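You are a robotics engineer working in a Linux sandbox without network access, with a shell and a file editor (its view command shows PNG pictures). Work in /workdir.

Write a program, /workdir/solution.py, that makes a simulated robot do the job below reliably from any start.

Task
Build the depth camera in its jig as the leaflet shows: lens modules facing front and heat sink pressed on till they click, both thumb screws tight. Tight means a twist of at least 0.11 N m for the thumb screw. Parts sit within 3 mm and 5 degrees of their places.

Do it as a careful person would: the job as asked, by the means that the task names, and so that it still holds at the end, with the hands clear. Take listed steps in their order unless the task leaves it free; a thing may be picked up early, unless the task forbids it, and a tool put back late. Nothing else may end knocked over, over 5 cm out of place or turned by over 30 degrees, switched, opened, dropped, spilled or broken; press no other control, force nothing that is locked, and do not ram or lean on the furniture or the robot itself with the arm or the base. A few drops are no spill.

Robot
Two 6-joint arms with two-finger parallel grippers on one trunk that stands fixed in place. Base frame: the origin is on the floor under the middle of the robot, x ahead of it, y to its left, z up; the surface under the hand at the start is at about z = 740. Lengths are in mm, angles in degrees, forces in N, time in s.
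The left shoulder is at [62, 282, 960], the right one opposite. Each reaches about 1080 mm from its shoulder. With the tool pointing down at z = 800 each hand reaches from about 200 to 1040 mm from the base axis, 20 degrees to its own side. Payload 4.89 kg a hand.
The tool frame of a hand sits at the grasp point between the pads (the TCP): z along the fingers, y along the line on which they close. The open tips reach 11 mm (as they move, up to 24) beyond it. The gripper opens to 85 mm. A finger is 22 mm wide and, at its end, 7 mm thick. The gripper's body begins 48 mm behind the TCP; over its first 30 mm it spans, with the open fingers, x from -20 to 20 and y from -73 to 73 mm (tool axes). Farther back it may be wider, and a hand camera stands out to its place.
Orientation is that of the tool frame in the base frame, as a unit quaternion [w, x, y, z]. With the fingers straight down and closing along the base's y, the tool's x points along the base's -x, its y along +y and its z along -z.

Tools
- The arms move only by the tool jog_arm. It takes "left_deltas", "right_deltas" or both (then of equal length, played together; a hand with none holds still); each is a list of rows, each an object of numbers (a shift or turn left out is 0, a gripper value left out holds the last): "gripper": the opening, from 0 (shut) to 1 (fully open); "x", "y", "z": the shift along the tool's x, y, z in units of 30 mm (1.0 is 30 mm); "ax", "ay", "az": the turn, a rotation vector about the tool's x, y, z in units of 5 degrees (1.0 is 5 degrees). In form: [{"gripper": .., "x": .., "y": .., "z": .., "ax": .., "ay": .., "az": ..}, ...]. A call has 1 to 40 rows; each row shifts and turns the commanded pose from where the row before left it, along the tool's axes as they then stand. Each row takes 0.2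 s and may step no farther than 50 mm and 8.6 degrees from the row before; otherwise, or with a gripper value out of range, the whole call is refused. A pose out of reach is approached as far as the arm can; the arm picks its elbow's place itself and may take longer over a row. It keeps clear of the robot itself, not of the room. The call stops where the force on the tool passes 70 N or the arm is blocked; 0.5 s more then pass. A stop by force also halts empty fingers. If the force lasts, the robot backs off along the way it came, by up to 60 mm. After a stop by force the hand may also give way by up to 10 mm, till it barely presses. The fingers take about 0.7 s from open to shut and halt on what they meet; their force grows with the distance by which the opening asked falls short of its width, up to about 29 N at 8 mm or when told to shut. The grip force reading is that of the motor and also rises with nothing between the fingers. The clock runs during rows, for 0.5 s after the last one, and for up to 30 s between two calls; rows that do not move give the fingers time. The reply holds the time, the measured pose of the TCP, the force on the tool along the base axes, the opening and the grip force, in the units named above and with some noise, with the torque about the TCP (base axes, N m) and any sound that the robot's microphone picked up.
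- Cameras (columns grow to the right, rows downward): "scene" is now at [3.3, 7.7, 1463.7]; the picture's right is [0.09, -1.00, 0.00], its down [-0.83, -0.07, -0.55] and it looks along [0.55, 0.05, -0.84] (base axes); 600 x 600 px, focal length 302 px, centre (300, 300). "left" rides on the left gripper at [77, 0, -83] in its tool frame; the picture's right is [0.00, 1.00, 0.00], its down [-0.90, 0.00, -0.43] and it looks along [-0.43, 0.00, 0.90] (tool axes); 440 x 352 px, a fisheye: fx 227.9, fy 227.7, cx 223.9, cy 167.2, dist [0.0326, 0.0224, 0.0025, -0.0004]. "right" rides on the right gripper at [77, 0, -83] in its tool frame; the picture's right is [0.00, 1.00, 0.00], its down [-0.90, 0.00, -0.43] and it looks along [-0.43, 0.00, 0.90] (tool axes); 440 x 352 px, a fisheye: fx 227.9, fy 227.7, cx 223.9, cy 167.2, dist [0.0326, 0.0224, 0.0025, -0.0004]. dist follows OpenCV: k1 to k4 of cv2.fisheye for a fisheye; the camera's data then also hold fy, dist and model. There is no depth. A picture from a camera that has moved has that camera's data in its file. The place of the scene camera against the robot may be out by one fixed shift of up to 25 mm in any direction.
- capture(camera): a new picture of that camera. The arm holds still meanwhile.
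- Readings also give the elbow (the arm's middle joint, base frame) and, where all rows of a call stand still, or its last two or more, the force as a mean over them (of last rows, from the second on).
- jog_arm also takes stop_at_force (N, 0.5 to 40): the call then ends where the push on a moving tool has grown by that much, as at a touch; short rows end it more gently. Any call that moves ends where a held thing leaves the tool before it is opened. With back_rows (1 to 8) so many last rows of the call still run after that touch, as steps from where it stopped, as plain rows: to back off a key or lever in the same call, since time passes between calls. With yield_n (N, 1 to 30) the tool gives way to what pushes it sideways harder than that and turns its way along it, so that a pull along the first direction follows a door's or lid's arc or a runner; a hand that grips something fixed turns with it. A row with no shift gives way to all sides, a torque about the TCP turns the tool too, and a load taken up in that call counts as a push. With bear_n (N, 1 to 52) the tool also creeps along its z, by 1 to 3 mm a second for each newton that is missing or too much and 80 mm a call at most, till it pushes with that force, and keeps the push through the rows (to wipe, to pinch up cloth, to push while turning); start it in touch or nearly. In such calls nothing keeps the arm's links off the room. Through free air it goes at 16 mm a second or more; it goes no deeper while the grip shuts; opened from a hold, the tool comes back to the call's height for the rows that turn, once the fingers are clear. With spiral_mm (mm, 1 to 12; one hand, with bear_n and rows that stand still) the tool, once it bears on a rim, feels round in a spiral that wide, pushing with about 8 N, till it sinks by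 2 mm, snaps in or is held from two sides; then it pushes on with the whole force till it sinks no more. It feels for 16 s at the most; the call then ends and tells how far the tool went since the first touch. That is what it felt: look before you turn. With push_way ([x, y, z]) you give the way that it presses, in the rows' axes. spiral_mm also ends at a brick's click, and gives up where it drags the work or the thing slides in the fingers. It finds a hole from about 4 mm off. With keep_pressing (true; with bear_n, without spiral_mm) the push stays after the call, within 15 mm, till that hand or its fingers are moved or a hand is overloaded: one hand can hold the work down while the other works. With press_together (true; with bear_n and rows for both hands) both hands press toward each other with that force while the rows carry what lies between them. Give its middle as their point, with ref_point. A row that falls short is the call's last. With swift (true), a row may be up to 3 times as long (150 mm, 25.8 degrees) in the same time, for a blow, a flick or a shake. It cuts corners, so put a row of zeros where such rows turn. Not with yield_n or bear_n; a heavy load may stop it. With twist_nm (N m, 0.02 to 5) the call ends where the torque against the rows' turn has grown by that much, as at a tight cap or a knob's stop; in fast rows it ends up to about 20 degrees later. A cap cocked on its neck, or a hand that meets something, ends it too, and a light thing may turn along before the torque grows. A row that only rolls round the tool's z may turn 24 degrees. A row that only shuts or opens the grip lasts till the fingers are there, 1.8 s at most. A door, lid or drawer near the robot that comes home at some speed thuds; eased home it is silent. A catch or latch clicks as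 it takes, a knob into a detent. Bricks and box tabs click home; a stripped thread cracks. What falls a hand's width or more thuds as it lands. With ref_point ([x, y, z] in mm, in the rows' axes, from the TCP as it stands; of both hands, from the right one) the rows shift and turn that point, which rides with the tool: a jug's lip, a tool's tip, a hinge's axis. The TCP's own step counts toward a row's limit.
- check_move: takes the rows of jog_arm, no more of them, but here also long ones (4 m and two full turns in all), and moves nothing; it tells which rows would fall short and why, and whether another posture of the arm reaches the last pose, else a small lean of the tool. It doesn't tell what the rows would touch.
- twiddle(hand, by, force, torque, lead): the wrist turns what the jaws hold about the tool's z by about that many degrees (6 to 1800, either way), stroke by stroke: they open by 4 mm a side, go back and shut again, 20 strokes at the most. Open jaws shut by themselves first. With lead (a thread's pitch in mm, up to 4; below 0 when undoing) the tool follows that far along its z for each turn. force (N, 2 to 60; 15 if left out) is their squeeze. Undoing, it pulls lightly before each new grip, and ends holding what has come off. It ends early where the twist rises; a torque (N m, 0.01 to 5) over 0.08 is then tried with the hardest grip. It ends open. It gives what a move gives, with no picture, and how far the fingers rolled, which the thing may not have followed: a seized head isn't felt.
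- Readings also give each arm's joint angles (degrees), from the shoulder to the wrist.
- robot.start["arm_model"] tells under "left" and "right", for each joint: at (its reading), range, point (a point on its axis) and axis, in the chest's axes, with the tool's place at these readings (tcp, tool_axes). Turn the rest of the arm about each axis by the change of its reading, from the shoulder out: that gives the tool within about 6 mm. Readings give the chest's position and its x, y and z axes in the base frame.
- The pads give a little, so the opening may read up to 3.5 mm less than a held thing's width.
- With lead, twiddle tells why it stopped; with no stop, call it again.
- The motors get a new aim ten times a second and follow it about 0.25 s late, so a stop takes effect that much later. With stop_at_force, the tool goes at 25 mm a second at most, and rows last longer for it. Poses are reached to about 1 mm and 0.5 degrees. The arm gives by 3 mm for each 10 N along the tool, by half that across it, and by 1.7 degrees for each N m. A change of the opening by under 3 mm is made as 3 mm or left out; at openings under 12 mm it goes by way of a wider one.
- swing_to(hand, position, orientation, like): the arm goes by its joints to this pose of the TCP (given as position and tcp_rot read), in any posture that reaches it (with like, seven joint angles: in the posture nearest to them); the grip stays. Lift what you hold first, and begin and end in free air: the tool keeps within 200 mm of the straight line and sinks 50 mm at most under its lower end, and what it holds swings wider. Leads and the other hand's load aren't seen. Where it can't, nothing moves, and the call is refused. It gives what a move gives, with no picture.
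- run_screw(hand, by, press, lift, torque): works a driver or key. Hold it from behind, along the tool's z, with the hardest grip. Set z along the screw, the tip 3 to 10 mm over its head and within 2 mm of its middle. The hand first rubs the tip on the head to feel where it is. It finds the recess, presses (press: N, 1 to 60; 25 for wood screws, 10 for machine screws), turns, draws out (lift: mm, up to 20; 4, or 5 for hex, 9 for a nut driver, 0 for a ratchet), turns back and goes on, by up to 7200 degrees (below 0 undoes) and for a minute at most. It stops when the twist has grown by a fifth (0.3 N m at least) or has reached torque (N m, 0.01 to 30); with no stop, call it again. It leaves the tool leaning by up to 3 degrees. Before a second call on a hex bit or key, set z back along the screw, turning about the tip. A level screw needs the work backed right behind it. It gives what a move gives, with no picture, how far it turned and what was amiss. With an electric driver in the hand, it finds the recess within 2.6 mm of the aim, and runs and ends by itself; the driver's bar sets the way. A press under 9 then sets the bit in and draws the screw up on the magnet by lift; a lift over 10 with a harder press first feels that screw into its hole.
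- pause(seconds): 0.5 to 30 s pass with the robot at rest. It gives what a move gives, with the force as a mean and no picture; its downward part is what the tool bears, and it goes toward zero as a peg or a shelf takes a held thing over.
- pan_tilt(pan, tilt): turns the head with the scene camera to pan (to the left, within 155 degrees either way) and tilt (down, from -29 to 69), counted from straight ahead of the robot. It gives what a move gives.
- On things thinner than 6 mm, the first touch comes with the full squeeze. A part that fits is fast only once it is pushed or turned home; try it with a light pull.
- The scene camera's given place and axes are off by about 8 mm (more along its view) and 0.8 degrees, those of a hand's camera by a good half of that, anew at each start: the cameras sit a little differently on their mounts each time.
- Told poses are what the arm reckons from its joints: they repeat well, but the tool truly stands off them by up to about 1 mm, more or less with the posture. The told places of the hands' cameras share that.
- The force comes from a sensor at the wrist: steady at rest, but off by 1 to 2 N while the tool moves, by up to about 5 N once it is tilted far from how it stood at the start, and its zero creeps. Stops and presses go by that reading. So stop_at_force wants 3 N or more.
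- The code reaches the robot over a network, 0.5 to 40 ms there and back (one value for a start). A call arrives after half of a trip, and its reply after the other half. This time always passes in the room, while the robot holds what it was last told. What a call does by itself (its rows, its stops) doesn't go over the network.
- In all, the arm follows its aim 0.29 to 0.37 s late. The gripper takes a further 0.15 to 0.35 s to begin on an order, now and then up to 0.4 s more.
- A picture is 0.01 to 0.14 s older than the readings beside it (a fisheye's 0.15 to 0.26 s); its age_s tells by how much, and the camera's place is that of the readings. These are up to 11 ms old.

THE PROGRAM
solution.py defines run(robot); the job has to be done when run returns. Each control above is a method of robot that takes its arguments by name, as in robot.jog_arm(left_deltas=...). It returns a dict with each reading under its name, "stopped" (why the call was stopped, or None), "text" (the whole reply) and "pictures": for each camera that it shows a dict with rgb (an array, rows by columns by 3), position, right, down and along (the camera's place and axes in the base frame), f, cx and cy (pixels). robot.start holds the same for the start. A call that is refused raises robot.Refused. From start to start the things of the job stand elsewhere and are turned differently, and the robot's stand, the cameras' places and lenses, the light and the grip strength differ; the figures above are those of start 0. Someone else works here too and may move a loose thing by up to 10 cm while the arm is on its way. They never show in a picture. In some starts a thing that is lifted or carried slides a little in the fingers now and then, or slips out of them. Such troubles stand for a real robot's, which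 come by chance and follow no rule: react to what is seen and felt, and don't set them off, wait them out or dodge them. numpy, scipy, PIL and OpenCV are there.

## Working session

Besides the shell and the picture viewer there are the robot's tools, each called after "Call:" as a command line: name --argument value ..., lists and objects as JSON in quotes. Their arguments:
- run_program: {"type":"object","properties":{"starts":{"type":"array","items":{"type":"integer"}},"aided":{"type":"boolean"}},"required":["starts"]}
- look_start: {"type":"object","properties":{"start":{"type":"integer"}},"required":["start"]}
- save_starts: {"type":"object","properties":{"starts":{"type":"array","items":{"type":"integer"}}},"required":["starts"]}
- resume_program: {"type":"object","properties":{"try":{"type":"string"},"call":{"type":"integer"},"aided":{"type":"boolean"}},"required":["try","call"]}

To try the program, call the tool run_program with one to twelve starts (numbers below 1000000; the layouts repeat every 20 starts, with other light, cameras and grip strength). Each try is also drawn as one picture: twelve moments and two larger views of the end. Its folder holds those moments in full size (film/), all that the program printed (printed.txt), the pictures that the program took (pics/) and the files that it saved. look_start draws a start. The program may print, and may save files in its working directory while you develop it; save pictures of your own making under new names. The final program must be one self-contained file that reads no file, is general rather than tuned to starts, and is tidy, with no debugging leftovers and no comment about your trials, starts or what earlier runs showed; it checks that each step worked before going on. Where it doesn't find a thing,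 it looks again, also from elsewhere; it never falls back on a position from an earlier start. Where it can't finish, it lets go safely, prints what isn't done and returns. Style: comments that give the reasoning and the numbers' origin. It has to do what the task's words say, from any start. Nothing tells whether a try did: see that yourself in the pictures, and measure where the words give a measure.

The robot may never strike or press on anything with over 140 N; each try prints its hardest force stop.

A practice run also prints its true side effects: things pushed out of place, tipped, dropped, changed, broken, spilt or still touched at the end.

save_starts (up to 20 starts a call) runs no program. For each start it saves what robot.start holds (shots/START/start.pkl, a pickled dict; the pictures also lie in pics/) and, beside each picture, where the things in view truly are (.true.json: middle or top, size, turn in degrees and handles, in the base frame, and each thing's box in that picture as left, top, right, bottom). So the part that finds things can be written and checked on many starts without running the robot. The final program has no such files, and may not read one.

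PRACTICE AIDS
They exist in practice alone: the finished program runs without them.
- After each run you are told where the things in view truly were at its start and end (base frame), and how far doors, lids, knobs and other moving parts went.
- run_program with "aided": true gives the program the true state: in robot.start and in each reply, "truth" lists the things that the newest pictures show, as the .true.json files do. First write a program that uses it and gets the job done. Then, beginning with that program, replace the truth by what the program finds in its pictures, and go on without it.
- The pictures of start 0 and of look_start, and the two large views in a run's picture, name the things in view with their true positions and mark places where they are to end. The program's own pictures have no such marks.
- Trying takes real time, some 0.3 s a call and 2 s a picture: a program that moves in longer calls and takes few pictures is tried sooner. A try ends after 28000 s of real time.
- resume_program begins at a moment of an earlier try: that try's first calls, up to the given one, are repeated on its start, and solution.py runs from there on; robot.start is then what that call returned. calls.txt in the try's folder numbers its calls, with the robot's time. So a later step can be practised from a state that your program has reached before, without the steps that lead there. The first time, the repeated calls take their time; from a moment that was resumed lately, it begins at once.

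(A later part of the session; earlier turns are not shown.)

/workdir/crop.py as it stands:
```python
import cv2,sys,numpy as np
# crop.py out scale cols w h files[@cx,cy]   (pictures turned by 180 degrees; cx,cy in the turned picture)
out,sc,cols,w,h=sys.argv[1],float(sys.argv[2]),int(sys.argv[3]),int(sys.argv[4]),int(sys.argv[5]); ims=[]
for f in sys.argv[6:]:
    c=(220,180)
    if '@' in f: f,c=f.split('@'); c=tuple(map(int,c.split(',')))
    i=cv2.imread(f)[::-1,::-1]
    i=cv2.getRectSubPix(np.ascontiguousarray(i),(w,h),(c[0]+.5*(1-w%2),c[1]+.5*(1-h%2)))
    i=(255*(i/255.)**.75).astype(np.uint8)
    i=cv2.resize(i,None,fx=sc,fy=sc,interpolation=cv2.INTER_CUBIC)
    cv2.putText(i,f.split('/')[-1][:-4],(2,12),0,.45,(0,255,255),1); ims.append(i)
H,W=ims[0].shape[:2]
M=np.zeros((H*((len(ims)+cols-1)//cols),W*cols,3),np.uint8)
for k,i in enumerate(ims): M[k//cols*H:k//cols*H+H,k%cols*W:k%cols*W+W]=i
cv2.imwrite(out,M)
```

Call:
run_program --starts '[0,1,2,3,6,7,8,9]' --aided true

```text
start 0: the program ran to its end; ended at 123 s after 83 calls; force stops 0; side effects: none; picture: runs/010_start0/film.png
truly, at the start (base frame, mm): circuit board middle [773.0, 349.0, 751.0], turned -80.0 degrees; face plate middle [554.0, -164.0, 761.0], turned -93.0 degrees; camera cover middle [709.0, -136.0, 754.0], turned 173.0 degrees; lens module middle [558.0, 3.0, 749.0], turned 88.0 degrees; lens module middle [586.0, 354.0, 754.0], turned -96.0 degrees; lens module middle [578.0, 273.0, 754.0], turned -133.0 degrees; heat sink middle [689.0, 344.0, 754.0], turned -96.0 degrees; thumb screw middle [635.0, -251.0, 754.0], turned -33.0 degrees; thumb screw middle [674.0, -248.0, 756.0], turned 145.0 degrees; parts pad middle [642.0, 283.0, 746.0],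 turned -96.0 degrees; parts pad middle [627.0, -199.0, 750.0], turned -93.0 degrees; black plug middle [630.0, 509.0, 746.0], turned -90.0 degrees; camera case middle [695.0, 30.0, 768.0], turned -90.0 degrees; black lead middle [537.0, 555.0, 743.0]; treat box lid flap middle [660.0, -389.0, 741.0], turned to 0.0 degrees (shut 90.0, open 0.0); black plug middle [630.0, 601.0, 746.0], turned -90.0 degrees
truly, at the end (base frame, mm): circuit board middle [773.0, 349.0, 751.0], turned -80.0 degrees; face plate middle [554.0, -164.0, 761.0], turned -93.0 degrees; camera cover middle [709.0, -136.0, 754.0], turned 173.0 degrees; lens module middle [558.0, 3.0, 749.0], turned 88.0 degrees; lens module middle [586.0, 354.0, 754.0], turned -96.0 degrees; lens module middle [578.0, 273.0, 754.0], turned -133.0 degrees; heat sink middle [689.0, 344.0, 754.0], turned -96.0 degrees; thumb screw middle [635.0, -251.0, 754.0], turned -33.0 degrees; thumb screw middle [706.0, -235.0, 754.0], turned 111.0 degrees; treat box left lid wing middle [549.0, -487.0, 741.0], turned to 0.0 degrees (shut 90.0, open 0.0); black lead middle [537.0, 555.0, 743.0]; treat box left back ear middle [540.0, -596.0, 741.0], turned to 0.0 degrees (shut 90.0, open 0.0); black plug middle [630.0, 509.0, 746.0], turned -90.0 degrees; black plug middle [630.0, 601.0, 746.0], turned -90.0 degrees; treat box lid middle [660.0, -490.0, 741.0], turned to 0.0 degrees (shut 90.0, open 0.0); treat box lid flap middle [660.0, -389.0, 741.0], turned to 0.0 degrees (shut 90.0, open 0.0)
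truly, parts that move: treat box lid flap turns from 90 (shut) to 0 (open) degrees: 0 at the start, 0 to 0 on the way, 0 at the end; treat box left lid wing turns from 90 (shut) to 0 (open) degrees: 0 at the start, 0 to 0 on the way, 0 at the end; treat box left back ear turns from 90 (shut) to 0 (open) degrees: 0 at the start, 0 to 0 on the way, 0 at the end; treat box lid turns from 90 (shut) to 0 (open) degrees: 0 at the start, 0 to 0 on the way, 0 at the end; treat box left side turns from 90 (shut) to 0 (open) degrees: 0 at the start, 0 to 0 on the way, 0 at the end; treat box right lid wing turns from 90 (shut) to 0 (open) degrees: 0 at the start, 0 to 0 on the way, 0 at the end

start 1: the program ran to its end; ended at 121 s after 83 calls; force stops 0; side effects: none; picture: runs/010_start1/film.png
truly, at the start (base frame, mm): circuit board middle [617.0, 172.0, 755.0], turned -169.0 degrees; face plate middle [523.0, -206.0, 761.0], turned -89.0 degrees; camera cover middle [487.0, -32.0, 753.0], turned 123.0 degrees; lens module middle [551.0, 162.0, 754.0], turned 10.0 degrees; lens module middle [534.0, 340.0, 754.0], turned -81.0 degrees; lens module middle [545.0, 276.0, 754.0], turned -81.0 degrees; heat sink middle [636.0, 357.0, 754.0], turned -81.0 degrees; thumb screw middle [599.0, -310.0, 763.0], turned 91.0 degrees; thumb screw middle [671.0, -332.0, 754.0], turned 31.0 degrees; black plug middle [580.0, 509.0, 746.0], turned -90.0 degrees; parts pad middle [598.0, -235.0, 750.0], turned -89.0 degrees; camera case middle [645.0, 30.0, 768.0], turned -90.0 degrees; black lead middle [487.0, 555.0, 743.0]; black plug middle [580.0, 601.0, 746.0], turned -90.0 degrees; parts pad middle [607.0, 286.0, 746.0], turned -81.0 degrees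; green plug middle [580.0, 640.0, 746.0], turned -90.0 degrees
truly, at the end (base frame, mm): circuit board middle [617.0, 172.0, 755.0], turned -169.0 degrees; face plate middle [523.0, -206.0, 761.0], turned -89.0 degrees; camera cover middle [487.0, -32.0, 753.0], turned 123.0 degrees; lens module middle [551.0, 162.0, 754.0], turned 10.0 degrees; lens module middle [534.0, 340.0, 754.0], turned -81.0 degrees; lens module middle [545.0, 276.0, 754.0], turned -81.0 degrees; heat sink middle [636.0, 357.0, 754.0], turned -81.0 degrees; thumb screw middle [671.0, -332.0, 754.0], turned 31.0 degrees; treat box left lid wing middle [499.0, -487.0, 741.0], turned to 0.0 degrees (shut 90.0, open 0.0); black lead middle [487.0, 555.0, 743.0]; treat box left back ear middle [490.0, -596.0, 741.0], turned to 0.0 degrees (shut 90.0, open 0.0); black plug middle [580.0, 509.0, 746.0], turned -90.0 degrees; treat box lid middle [610.0, -490.0, 741.0], turned to 0.0 degrees (shut 90.0, open 0.0); black plug middle [580.0, 601.0, 746.0], turned -90.0 degrees; treat box lid flap middle [610.0, -389.0, 741.0], turned to 0.0 degrees (shut 90.0, open 0.0); green plug middle [580.0, 640.0, 746.0], turned -90.0 degrees
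truly, parts that move: treat box left lid wing turns from 90 (shut) to 0 (open) degrees: 0 at the start, 0 to 0 on the way, 0 at the end; treat box left back ear turns from 90 (shut) to 0 (open) degrees: 0 at the start, 0 to 0 on the way, 0 at the end; treat box lid turns from 90 (shut) to 0 (open) degrees: 0 at the start, 0 to 0 on the way, 0 at the end; treat box lid flap turns from 90 (shut) to 0 (open) degrees: 0 at the start, 0 to 0 on the way, 0 at the end; treat box back wall turns from 90 (shut) to 0 (open) degrees: -0 at the start, -0 to -0 on the way, -0 at the end; treat box left side turns from 90 (shut) to 0 (open) degrees: 0 at the start, 0 to 0 on the way, 0 at the end; treat box right lid wing turns from 90 (shut) to 0 (open) degrees: 0 at the start, 0 to 0 on the way, 0 at the end; treat box right back ear turns from 90 (shut) to 0 (open) degrees: 0 at the start, 0 to 0 on the way, 0 at the end

start 2: the program ran to its end; ended at 117 s after 83 calls; force stops 0; side effects: none; picture: runs/010_start2/film.png
truly, at the start (base frame, mm): circuit board middle [642.0, 176.0, 761.0], turned 53.0 degrees; face plate middle [586.0, -233.0, 761.0], turned -96.0 degrees; camera cover middle [721.0, -201.0, 755.0], turned -80.0 degrees; lens module middle [540.0, 153.0, 754.0], turned -98.0 degrees; lens module middle [573.0, 298.0, 754.0], turned -2.0 degrees; lens module middle [549.0, 217.0, 754.0], turned -98.0 degrees; heat sink middle [659.0, 268.0, 754.0], turned -98.0 degrees; thumb screw middle [661.0, -344.0, 763.0], turned 38.0 degrees; thumb screw middle [729.0, -332.0, 756.0], turned -98.0 degrees; parts pad middle [658.0, -271.0, 750.0], turned -96.0 degrees; parts pad middle [611.0, 209.0, 746.0], turned -98.0 degrees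; camera case middle [695.0, -20.0, 768.0], turned -90.0 degrees; treat box lid flap middle [660.0, -439.0, 741.0], turned to 0.0 degrees (shut 90.0, open 0.0); camera leaflet middle [950.0, -86.0, 873.0], turned -83.0 degrees; black plug middle [630.0, 459.0, 746.0], turned -90.0 degrees; black lead middle [537.0, 505.0, 743.0]
truly, at the end (base frame, mm): circuit board middle [642.0, 176.0, 761.0], turned 53.0 degrees; face plate middle [586.0, -233.0, 761.0], turned -96.0 degrees; camera cover middle [721.0, -201.0, 755.0], turned -80.0 degrees; lens module middle [540.0, 153.0, 754.0], turned -98.0 degrees; lens module middle [573.0, 298.0, 754.0], turned -2.0 degrees; lens module middle [549.0, 217.0, 754.0], turned -98.0 degrees; heat sink middle [659.0, 268.0, 754.0], turned -98.0 degrees; thumb screw middle [661.0, -344.0, 763.0], turned 38.0 degrees; thumb screw middle [729.0, -332.0, 756.0], turned -98.0 degrees; black lead middle [537.0, 505.0, 743.0]; treat box left lid wing middle [549.0, -537.0, 741.0], turned to 0.0 degrees (shut 90.0, open 0.0); black plug middle [630.0, 459.0, 746.0], turned -90.0 degrees; treat box left back ear middle [540.0, -646.0, 741.0], turned to 0.0 degrees (shut 90.0, open 0.0); black plug middle [630.0, 551.0, 746.0], turned -90.0 degrees; green plug middle [630.0, 590.0, 746.0], turned -90.0 degrees; treat box lid flap middle [660.0, -439.0, 741.0], turned to 0.0 degrees (shut 90.0, open 0.0)
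truly, parts that move: treat box lid flap turns from 90 (shut) to 0 (open) degrees: 0 at the start, 0 to 0 on the way, 0 at the end; treat box left lid wing turns from 90 (shut) to 0 (open) degrees: 0 at the start, 0 to 0 on the way, 0 at the end; treat box left back ear turns from 90 (shut) to 0 (open) degrees: 0 at the start, 0 to 0 on the way, 0 at the end; treat box lid turns from 90 (shut) to 0 (open) degrees: 0 at the start, 0 to 0 on the way, 0 at the end; treat box back wall turns from 90 (shut) to 0 (open) degrees: -0 at the start, -0 to -0 on the way, -0 at the end; treat box left side turns from 90 (shut) to 0 (open) degrees: 0 at the start, 0 to 0 on the way, 0 at the end; treat box right lid wing turns from 90 (shut) to 0 (open) degrees: 0 at the start, 0 to 0 on the way, 0 at the end

start 3: the program ran to its end; ended at 119 s after 83 calls; force stops 0; side effects: none; picture: runs/010_start3/film.png
truly, at the start (base frame, mm): circuit board middle [594.0, 150.0, 760.0], turned -171.0 degrees; face plate middle [415.0, -259.0, 761.0], turned -88.0 degrees; camera cover middle [510.0, -225.0, 755.0], turned -52.0 degrees; lens module middle [433.0, 139.0, 754.0], turned 130.0 degrees; lens module middle [481.0, 305.0, 754.0], turned -107.0 degrees; lens module middle [462.0, 243.0, 754.0], turned -107.0 degrees; heat sink middle [560.0, 269.0, 754.0], turned 99.0 degrees; thumb screw middle [494.0, -361.0, 763.0], turned 92.0 degrees; thumb screw middle [541.0, -340.0, 756.0], turned -92.0 degrees; parts pad middle [522.0, 225.0, 746.0], turned -107.0 degrees; camera case middle [545.0, -20.0, 768.0], turned -90.0 degrees; parts pad middle [491.0, -286.0, 750.0], turned -88.0 degrees; black plug middle [480.0, 459.0, 746.0], turned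 -90.0 degrees; camera leaflet middle [811.0, -59.0, 873.0], turned -91.0 degrees; black lead middle [387.0, 505.0, 743.0]; black plug middle [480.0, 551.0, 746.0], turned -90.0 degrees
truly, at the end (base frame, mm): circuit board middle [594.0, 150.0, 760.0], turned -171.0 degrees; face plate middle [415.0, -259.0, 761.0], turned -88.0 degrees; camera cover middle [510.0, -225.0, 755.0], turned -52.0 degrees; lens module middle [433.0, 139.0, 754.0], turned 130.0 degrees; lens module middle [481.0, 305.0, 754.0], turned -107.0 degrees; lens module middle [462.0, 243.0, 754.0], turned -107.0 degrees; heat sink middle [560.0, 269.0, 754.0], turned 99.0 degrees; thumb screw middle [494.0, -361.0, 763.0], turned 92.0 degrees; thumb screw middle [541.0, -340.0, 756.0], turned -92.0 degrees; black lead middle [387.0, 505.0, 743.0]; black plug middle [480.0, 459.0, 746.0], turned -90.0 degrees; treat box left lid wing middle [399.0, -537.0, 741.0], turned to 0.0 degrees (shut 90.0, open 0.0); black plug middle [480.0, 551.0, 746.0], turned -90.0 degrees; treat box lid flap middle [510.0, -439.0, 741.0], turned to 0.0 degrees (shut 90.0, open 0.0); treat box lid middle [510.0, -540.0, 741.0], turned to 0.0 degrees (shut 90.0, open 0.0); green plug middle [480.0, 590.0, 746.0], turned -90.0 degrees
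truly, parts that move: treat box left lid wing turns from 90 (shut) to 0 (open) degrees: 0 at the start, 0 to 0 on the way, 0 at the end; treat box lid flap turns from 90 (shut) to 0 (open) degrees: 0 at the start, 0 to 0 on the way, 0 at the end; treat box lid turns from 90 (shut) to 0 (open) degrees: 0 at the start, 0 to 0 on the way, 0 at the end; treat box left back ear turns from 90 (shut) to 0 (open) degrees: 0 at the start, 0 to 0 on the way, 0 at the end; treat box back wall turns from 90 (shut) to 0 (open) degrees: -0 at the start, -0 to -0 on the way, -0 at the end; treat box right lid wing turns from 90 (shut) to 0 (open) degrees: 0 at the start, 0 to 0 on the way, 0 at the end

start 6: the program ran to its end; ended at 122 s after 83 calls; force stops 0; side effects: none; picture: runs/010_start6/film.png
truly, at the start (base frame, mm): circuit board middle [459.0, 175.0, 753.0], turned -63.0 degrees; face plate middle [451.0, -81.0, 761.0], turned -95.0 degrees; camera cover middle [606.0, -52.0, 754.0], turned -19.0 degrees; lens module middle [510.0, 325.0, 754.0], turned -95.0 degrees; lens module middle [521.0, 455.0, 754.0], turned -95.0 degrees; lens module middle [515.0, 390.0, 754.0], turned -95.0 degrees; heat sink middle [623.0, 446.0, 754.0], turned -95.0 degrees; thumb screw middle [517.0, -192.0, 763.0], turned 85.0 degrees; thumb screw middle [576.0, -197.0, 763.0], turned 85.0 degrees; parts pad middle [523.0, -117.0, 750.0], turned -95.0 degrees; treat box lid flap middle [560.0, -289.0, 741.0], turned to 0.0 degrees (shut 90.0, open 0.0); parts pad middle [578.0, 385.0, 746.0], turned -95.0 degrees; camera leaflet middle [824.0, 99.0, 873.0], turned -93.0 degrees; treat box right lid wing middle [671.0, -387.0, 741.0], turned to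 0.0 degrees (shut 90.0, open 0.0); treat box lid middle [560.0, -390.0, 741.0], turned to 0.0 degrees (shut 90.0, open 0.0); camera case middle [595.0, 130.0, 768.0], turned -90.0 degrees
truly, at the end (base frame, mm): circuit board middle [459.0, 175.0, 753.0], turned -63.0 degrees; face plate middle [451.0, -81.0, 761.0], turned -95.0 degrees; camera cover middle [606.0, -52.0, 754.0], turned -19.0 degrees; lens module middle [510.0, 325.0, 754.0], turned -95.0 degrees; lens module middle [521.0, 455.0, 754.0], turned -95.0 degrees; lens module middle [515.0, 390.0, 754.0], turned -95.0 degrees; heat sink middle [623.0, 446.0, 754.0], turned -95.0 degrees; thumb screw middle [517.0, -192.0, 763.0], turned 85.0 degrees; thumb screw middle [576.0, -197.0, 763.0], turned 85.0 degrees; treat box left back ear middle [440.0, -496.0, 741.0], turned to 0.0 degrees (shut 90.0, open 0.0); treat box left lid wing middle [450.0, -387.0, 741.0], turned to 0.0 degrees (shut 90.0, open 0.0); treat box left side middle [440.0, -607.0, 741.0], turned to 0.0 degrees (shut 90.0, open 0.0); treat box back wall middle [560.0, -496.0, 741.0], turned to -0.0 degrees (shut 90.0, open 0.0); black plug middle [529.0, 609.0, 746.0], turned -90.0 degrees; treat box lid middle [560.0, -390.0, 741.0], turned to 0.0 degrees (shut 90.0, open 0.0); black lead middle [437.0, 655.0, 743.0]
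truly, parts that move: treat box lid flap turns from 90 (shut) to 0 (open) degrees: 0 at the start, 0 to 0 on the way, 0 at the end; treat box right lid wing turns from 90 (shut) to 0 (open) degrees: 0 at the start, 0 to 0 on the way, 0 at the end; treat box lid turns from 90 (shut) to 0 (open) degrees: 0 at the start, 0 to 0 on the way, 0 at the end; treat box left back ear turns from 90 (shut) to 0 (open) degrees: 0 at the start, 0 to 0 on the way, 0 at the end; treat box left lid wing turns from 90 (shut) to 0 (open) degrees: 0 at the start, 0 to 0 on the way, 0 at the end; treat box left side turns from 90 (shut) to 0 (open) degrees: 0 at the start, 0 to 0 on the way, 0 at the end; treat box back wall turns from 90 (shut) to 0 (open) degrees: -0 at the start, -0 to -0 on the way, -0 at the end

start 7: the program ran to its end; ended at 119 s after 83 calls; force stops 0; side effects: none; picture: runs/010_start7/film.png
truly, at the start (base frame, mm): circuit board middle [521.0, 80.0, 748.0], turned -52.0 degrees; face plate middle [621.0, -153.0, 761.0], turned -93.0 degrees; camera cover middle [724.0, -159.0, 755.0], turned -93.0 degrees; lens module middle [616.0, 242.0, 754.0], turned -52.0 degrees; lens module middle [535.0, 344.0, 754.0], turned -52.0 degrees; lens module middle [576.0, 293.0, 754.0], turned -52.0 degrees; heat sink middle [616.0, 408.0, 754.0], turned -52.0 degrees; thumb screw middle [711.0, -256.0, 756.0], turned 10.0 degrees; thumb screw middle [750.0, -266.0, 763.0], turned 87.0 degrees; parts pad middle [694.0, -187.0, 750.0], turned -93.0 degrees; treat box lid flap middle [660.0, -339.0, 741.0], turned to 0.0 degrees (shut 90.0, open 0.0); parts pad middle [625.0, 332.0, 746.0], turned -52.0 degrees; treat box lid middle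 [660.0, -440.0, 741.0], turned to 0.0 degrees (shut 90.0, open 0.0); treat box right lid wing middle [771.0, -437.0, 741.0], turned to 0.0 degrees (shut 90.0, open 0.0); treat box left lid wing middle [549.0, -437.0, 741.0], turned to 0.0 degrees (shut 90.0, open 0.0); camera case middle [695.0, 80.0, 768.0], turned -90.0 degrees
truly, at the end (base frame, mm): circuit board middle [521.0, 80.0, 748.0], turned -52.0 degrees; face plate middle [621.0, -153.0, 761.0], turned -93.0 degrees; camera cover middle [724.0, -159.0, 755.0], turned -93.0 degrees; lens module middle [616.0, 242.0, 754.0], turned -52.0 degrees; lens module middle [535.0, 344.0, 754.0], turned -52.0 degrees; lens module middle [576.0, 293.0, 754.0], turned -52.0 degrees; heat sink middle [616.0, 408.0, 754.0], turned -52.0 degrees; thumb screw middle [750.0, -266.0, 763.0], turned 87.0 degrees; treat box left lid wing middle [549.0, -437.0, 741.0], turned to 0.0 degrees (shut 90.0, open 0.0); treat box left back ear middle [540.0, -546.0, 741.0], turned to 0.0 degrees (shut 90.0, open 0.0); black lead middle [537.0, 605.0, 743.0]; treat box left side middle [539.0, -657.0, 741.0], turned to 0.0 degrees (shut 90.0, open 0.0); black plug middle [630.0, 559.0, 746.0], turned -90.0 degrees; treat box lid middle [660.0, -440.0, 741.0], turned to 0.0 degrees (shut 90.0, open 0.0); treat box back wall middle [660.0, -546.0, 741.0], turned to -0.0 degrees (shut 90.0, open 0.0); parts pad middle [625.0, 332.0, 746.0], turned -52.0 degrees
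truly, parts that move: treat box lid flap turns from 90 (shut) to 0 (open) degrees: 0 at the start, 0 to 0 on the way, 0 at the end; treat box lid turns from 90 (shut) to 0 (open) degrees: 0 at the start, 0 to 0 on the way, 0 at the end; treat box right lid wing turns from 90 (shut) to 0 (open) degrees: 0 at the start, 0 to 0 on the way, 0 at the end; treat box left lid wing turns from 90 (shut) to 0 (open) degrees: 0 at the start, 0 to 0 on the way, 0 at the end; treat box left back ear turns from 90 (shut) to 0 (open) degrees: 0 at the start, 0 to 0 on the way, 0 at the end; treat box left side turns from 90 (shut) to 0 (open) degrees: 0 at the start, 0 to 0 on the way, 0 at the end; treat box back wall turns from 90 (shut) to 0 (open) degrees: -0 at the start, -0 to -0 on the way, -0 at the end; treat box right back ear turns from 90 (shut) to 0 (open) degrees: 0 at the start, 0 to 0 on the way, 0 at the end

start 8: the program ran to its end; ended at 142 s after 96 calls; force stops 0; side effects: none; picture: runs/010_start8/film.png
truly, at the start (base frame, mm): circuit board middle [720.0, 304.0, 755.0], turned -26.0 degrees; face plate middle [489.0, -108.0, 761.0], turned -78.0 degrees; camera cover middle [639.0, -59.0, 755.0], turned 166.0 degrees; lens module middle [564.0, 217.0, 752.0], turned -2.0 degrees; lens module middle [557.0, 485.0, 754.0], turned -92.0 degrees; lens module middle [555.0, 420.0, 754.0], turned -92.0 degrees; heat sink middle [659.0, 482.0, 754.0], turned -92.0 degrees; thumb screw middle [583.0, -196.0, 763.0], turned 102.0 degrees; thumb screw middle [642.0, -184.0, 763.0], turned 102.0 degrees; parts pad middle [568.0, -122.0, 750.0], turned -78.0 degrees; camera case middle [645.0, 130.0, 768.0], turned -90.0 degrees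; treat box lid flap middle [610.0, -289.0, 741.0], turned to 0.0 degrees (shut 90.0, open 0.0); parts pad middle [618.0, 418.0, 746.0], turned -92.0 degrees; camera leaflet middle [897.0, 85.0, 873.0], turned -93.0 degrees; treat box lid middle [610.0, -390.0, 741.0], turned to 0.0 degrees (shut 90.0, open 0.0); black plug middle [580.0, 609.0, 746.0], turned -90.0 degrees
truly, at the end (base frame, mm): circuit board middle [720.0, 304.0, 755.0], turned -26.0 degrees; face plate middle [489.0, -108.0, 761.0], turned -78.0 degrees; camera cover middle [639.0, -59.0, 755.0], turned 166.0 degrees; lens module middle [564.0, 217.0, 752.0], turned -2.0 degrees; lens module middle [557.0, 485.0, 754.0], turned -92.0 degrees; lens module middle [555.0, 420.0, 754.0], turned -92.0 degrees; heat sink middle [659.0, 482.0, 754.0], turned -92.0 degrees; thumb screw middle [583.0, -196.0, 763.0], turned 102.0 degrees; thumb screw middle [642.0, -184.0, 763.0], turned 102.0 degrees; treat box left back ear middle [490.0, -496.0, 741.0], turned to 0.0 degrees (shut 90.0, open 0.0); treat box left lid wing middle [499.0, -387.0, 741.0], turned to 0.0 degrees (shut 90.0, open 0.0); treat box left side middle [489.0, -607.0, 741.0], turned to 0.0 degrees (shut 90.0, open 0.0); black lead middle [487.0, 655.0, 743.0]; treat box back wall middle [610.0, -496.0, 741.0], turned to -0.0 degrees (shut 90.0, open 0.0); black plug middle [580.0, 609.0, 746.0], turned -90.0 degrees; parts pad middle [618.0, 418.0, 746.0], turned -92.0 degrees
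truly, parts that move: treat box lid flap turns from 90 (shut) to 0 (open) degrees: 0 at the start, 0 to 0 on the way, 0 at the end; treat box lid turns from 90 (shut) to 0 (open) degrees: 0 at the start, 0 to 0 on the way, 0 at the end; treat box left back ear turns from 90 (shut) to 0 (open) degrees: 0 at the start, 0 to 0 on the way, 0 at the end; treat box left lid wing turns from 90 (shut) to 0 (open) degrees: 0 at the start, 0 to 0 on the way, 0 at the end; treat box left side turns from 90 (shut) to 0 (open) degrees: 0 at the start, 0 to 0 on the way, 0 at the end; treat box back wall turns from 90 (shut) to 0 (open) degrees: -0 at the start, -0 to -0 on the way, -0 at the end; treat box right lid wing turns from 90 (shut) to 0 (open) degrees: 0 at the start, 0 to 0 on the way, 0 at the end

start 9: the program ran to its end; ended at 125 s after 83 calls; force stops 0; side effects: none; picture: runs/010_start9/film.png
truly, at the start (base frame, mm): circuit board middle [708.0, 425.0, 751.0], turned 89.0 degrees; face plate middle [555.0, -186.0, 761.0], turned -94.0 degrees; camera cover middle [701.0, -187.0, 755.0], turned 153.0 degrees; lens module middle [607.0, 129.0, 749.0], turned 175.0 degrees; lens module middle [597.0, 339.0, 754.0], turned -87.0 degrees; lens module middle [600.0, 274.0, 754.0], turned -87.0 degrees; heat sink middle [699.0, 344.0, 754.0], turned -87.0 degrees; thumb screw middle [640.0, -275.0, 754.0], turned -33.0 degrees; thumb screw middle [683.0, -299.0, 763.0], turned 86.0 degrees; parts pad middle [663.0, 277.0, 746.0], turned -87.0 degrees; black lead middle [587.0, 555.0, 743.0]; black plug middle [680.0, 509.0, 746.0], turned -90.0 degrees; black plug middle [680.0, 601.0, 746.0], turned -90.0 degrees; parts pad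 middle [628.0, -221.0, 750.0], turned -94.0 degrees; green plug middle [680.0, 640.0, 746.0], turned -90.0 degrees; camera case middle [745.0, 30.0, 768.0], turned -90.0 degrees
truly, at the end (base frame, mm): circuit board middle [708.0, 425.0, 751.0], turned 89.0 degrees; face plate middle [555.0, -186.0, 761.0], turned -94.0 degrees; camera cover middle [701.0, -187.0, 755.0], turned 153.0 degrees; lens module middle [607.0, 129.0, 749.0], turned 175.0 degrees; lens module middle [597.0, 339.0, 754.0], turned -87.0 degrees; lens module middle [600.0, 274.0, 754.0], turned -87.0 degrees; heat sink middle [699.0, 344.0, 754.0], turned -87.0 degrees; thumb screw middle [640.0, -275.0, 754.0], turned -33.0 degrees; thumb screw middle [683.0, -299.0, 763.0], turned 86.0 degrees; treat box left lid wing middle [599.0, -487.0, 741.0], turned to 0.0 degrees (shut 90.0, open 0.0); black lead middle [587.0, 555.0, 743.0]; treat box left back ear middle [590.0, -596.0, 741.0], turned to 0.0 degrees (shut 90.0, open 0.0); black plug middle [680.0, 509.0, 746.0], turned -90.0 degrees; treat box left side middle [589.0, -707.0, 741.0], turned to 0.0 degrees (shut 90.0, open 0.0); black plug middle [680.0, 601.0, 746.0], turned -90.0 degrees; treat box lid middle [710.0, -490.0, 741.0], turned to 0.0 degrees (shut 90.0, open 0.0)
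truly, parts that move: treat box left lid wing turns from 90 (shut) to 0 (open) degrees: 0 at the start, 0 to 0 on the way, 0 at the end; treat box left back ear turns from 90 (shut) to 0 (open) degrees: 0 at the start, 0 to 0 on the way, 0 at the end; treat box left side turns from 90 (shut) to 0 (open) degrees: 0 at the start, 0 to 0 on the way, 0 at the end; treat box lid turns from 90 (shut) to 0 (open) degrees: 0 at the start, 0 to 0 on the way, 0 at the end; treat box lid flap turns from 90 (shut) to 0 (open) degrees: 0 at the start, 0 to 0 on the way, 0 at the end; treat box right lid wing turns from 90 (shut) to 0 (open) degrees: 0 at the start, 0 to 0 on the way, 0 at the end; treat box back wall turns from 90 (shut) to 0 (open) degrees: -0 at the start, -0 to -0 on the way, -0 at the end
```

```bash
cd /workdir; P=runs/009_start5/pics; Q=runs/009_start12/pics; R=runs/009_start4/pics; python3 crop.py v/m.png 5 4 90 76 $P/037_left.png@220,205 $P/040_left.png@220,205 $P/044_left.png@220,205 $P/048_left.png@220,205 $Q/037_left.png@220,205 $Q/041_left.png@220,205 $Q/044_left.png@220,205 $Q/048_left.png@220,205 $P/112_right.png@220,205 $P/115_right.png@220,205 $P/119_right.png@220,205 $P/122_right.png@220,205 $R/103_right.png@220,205 $R/107_right.png@220,205 $R/110_right.png@220,205 $R/114_right.png@220,205
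```

```text
(no output)
```

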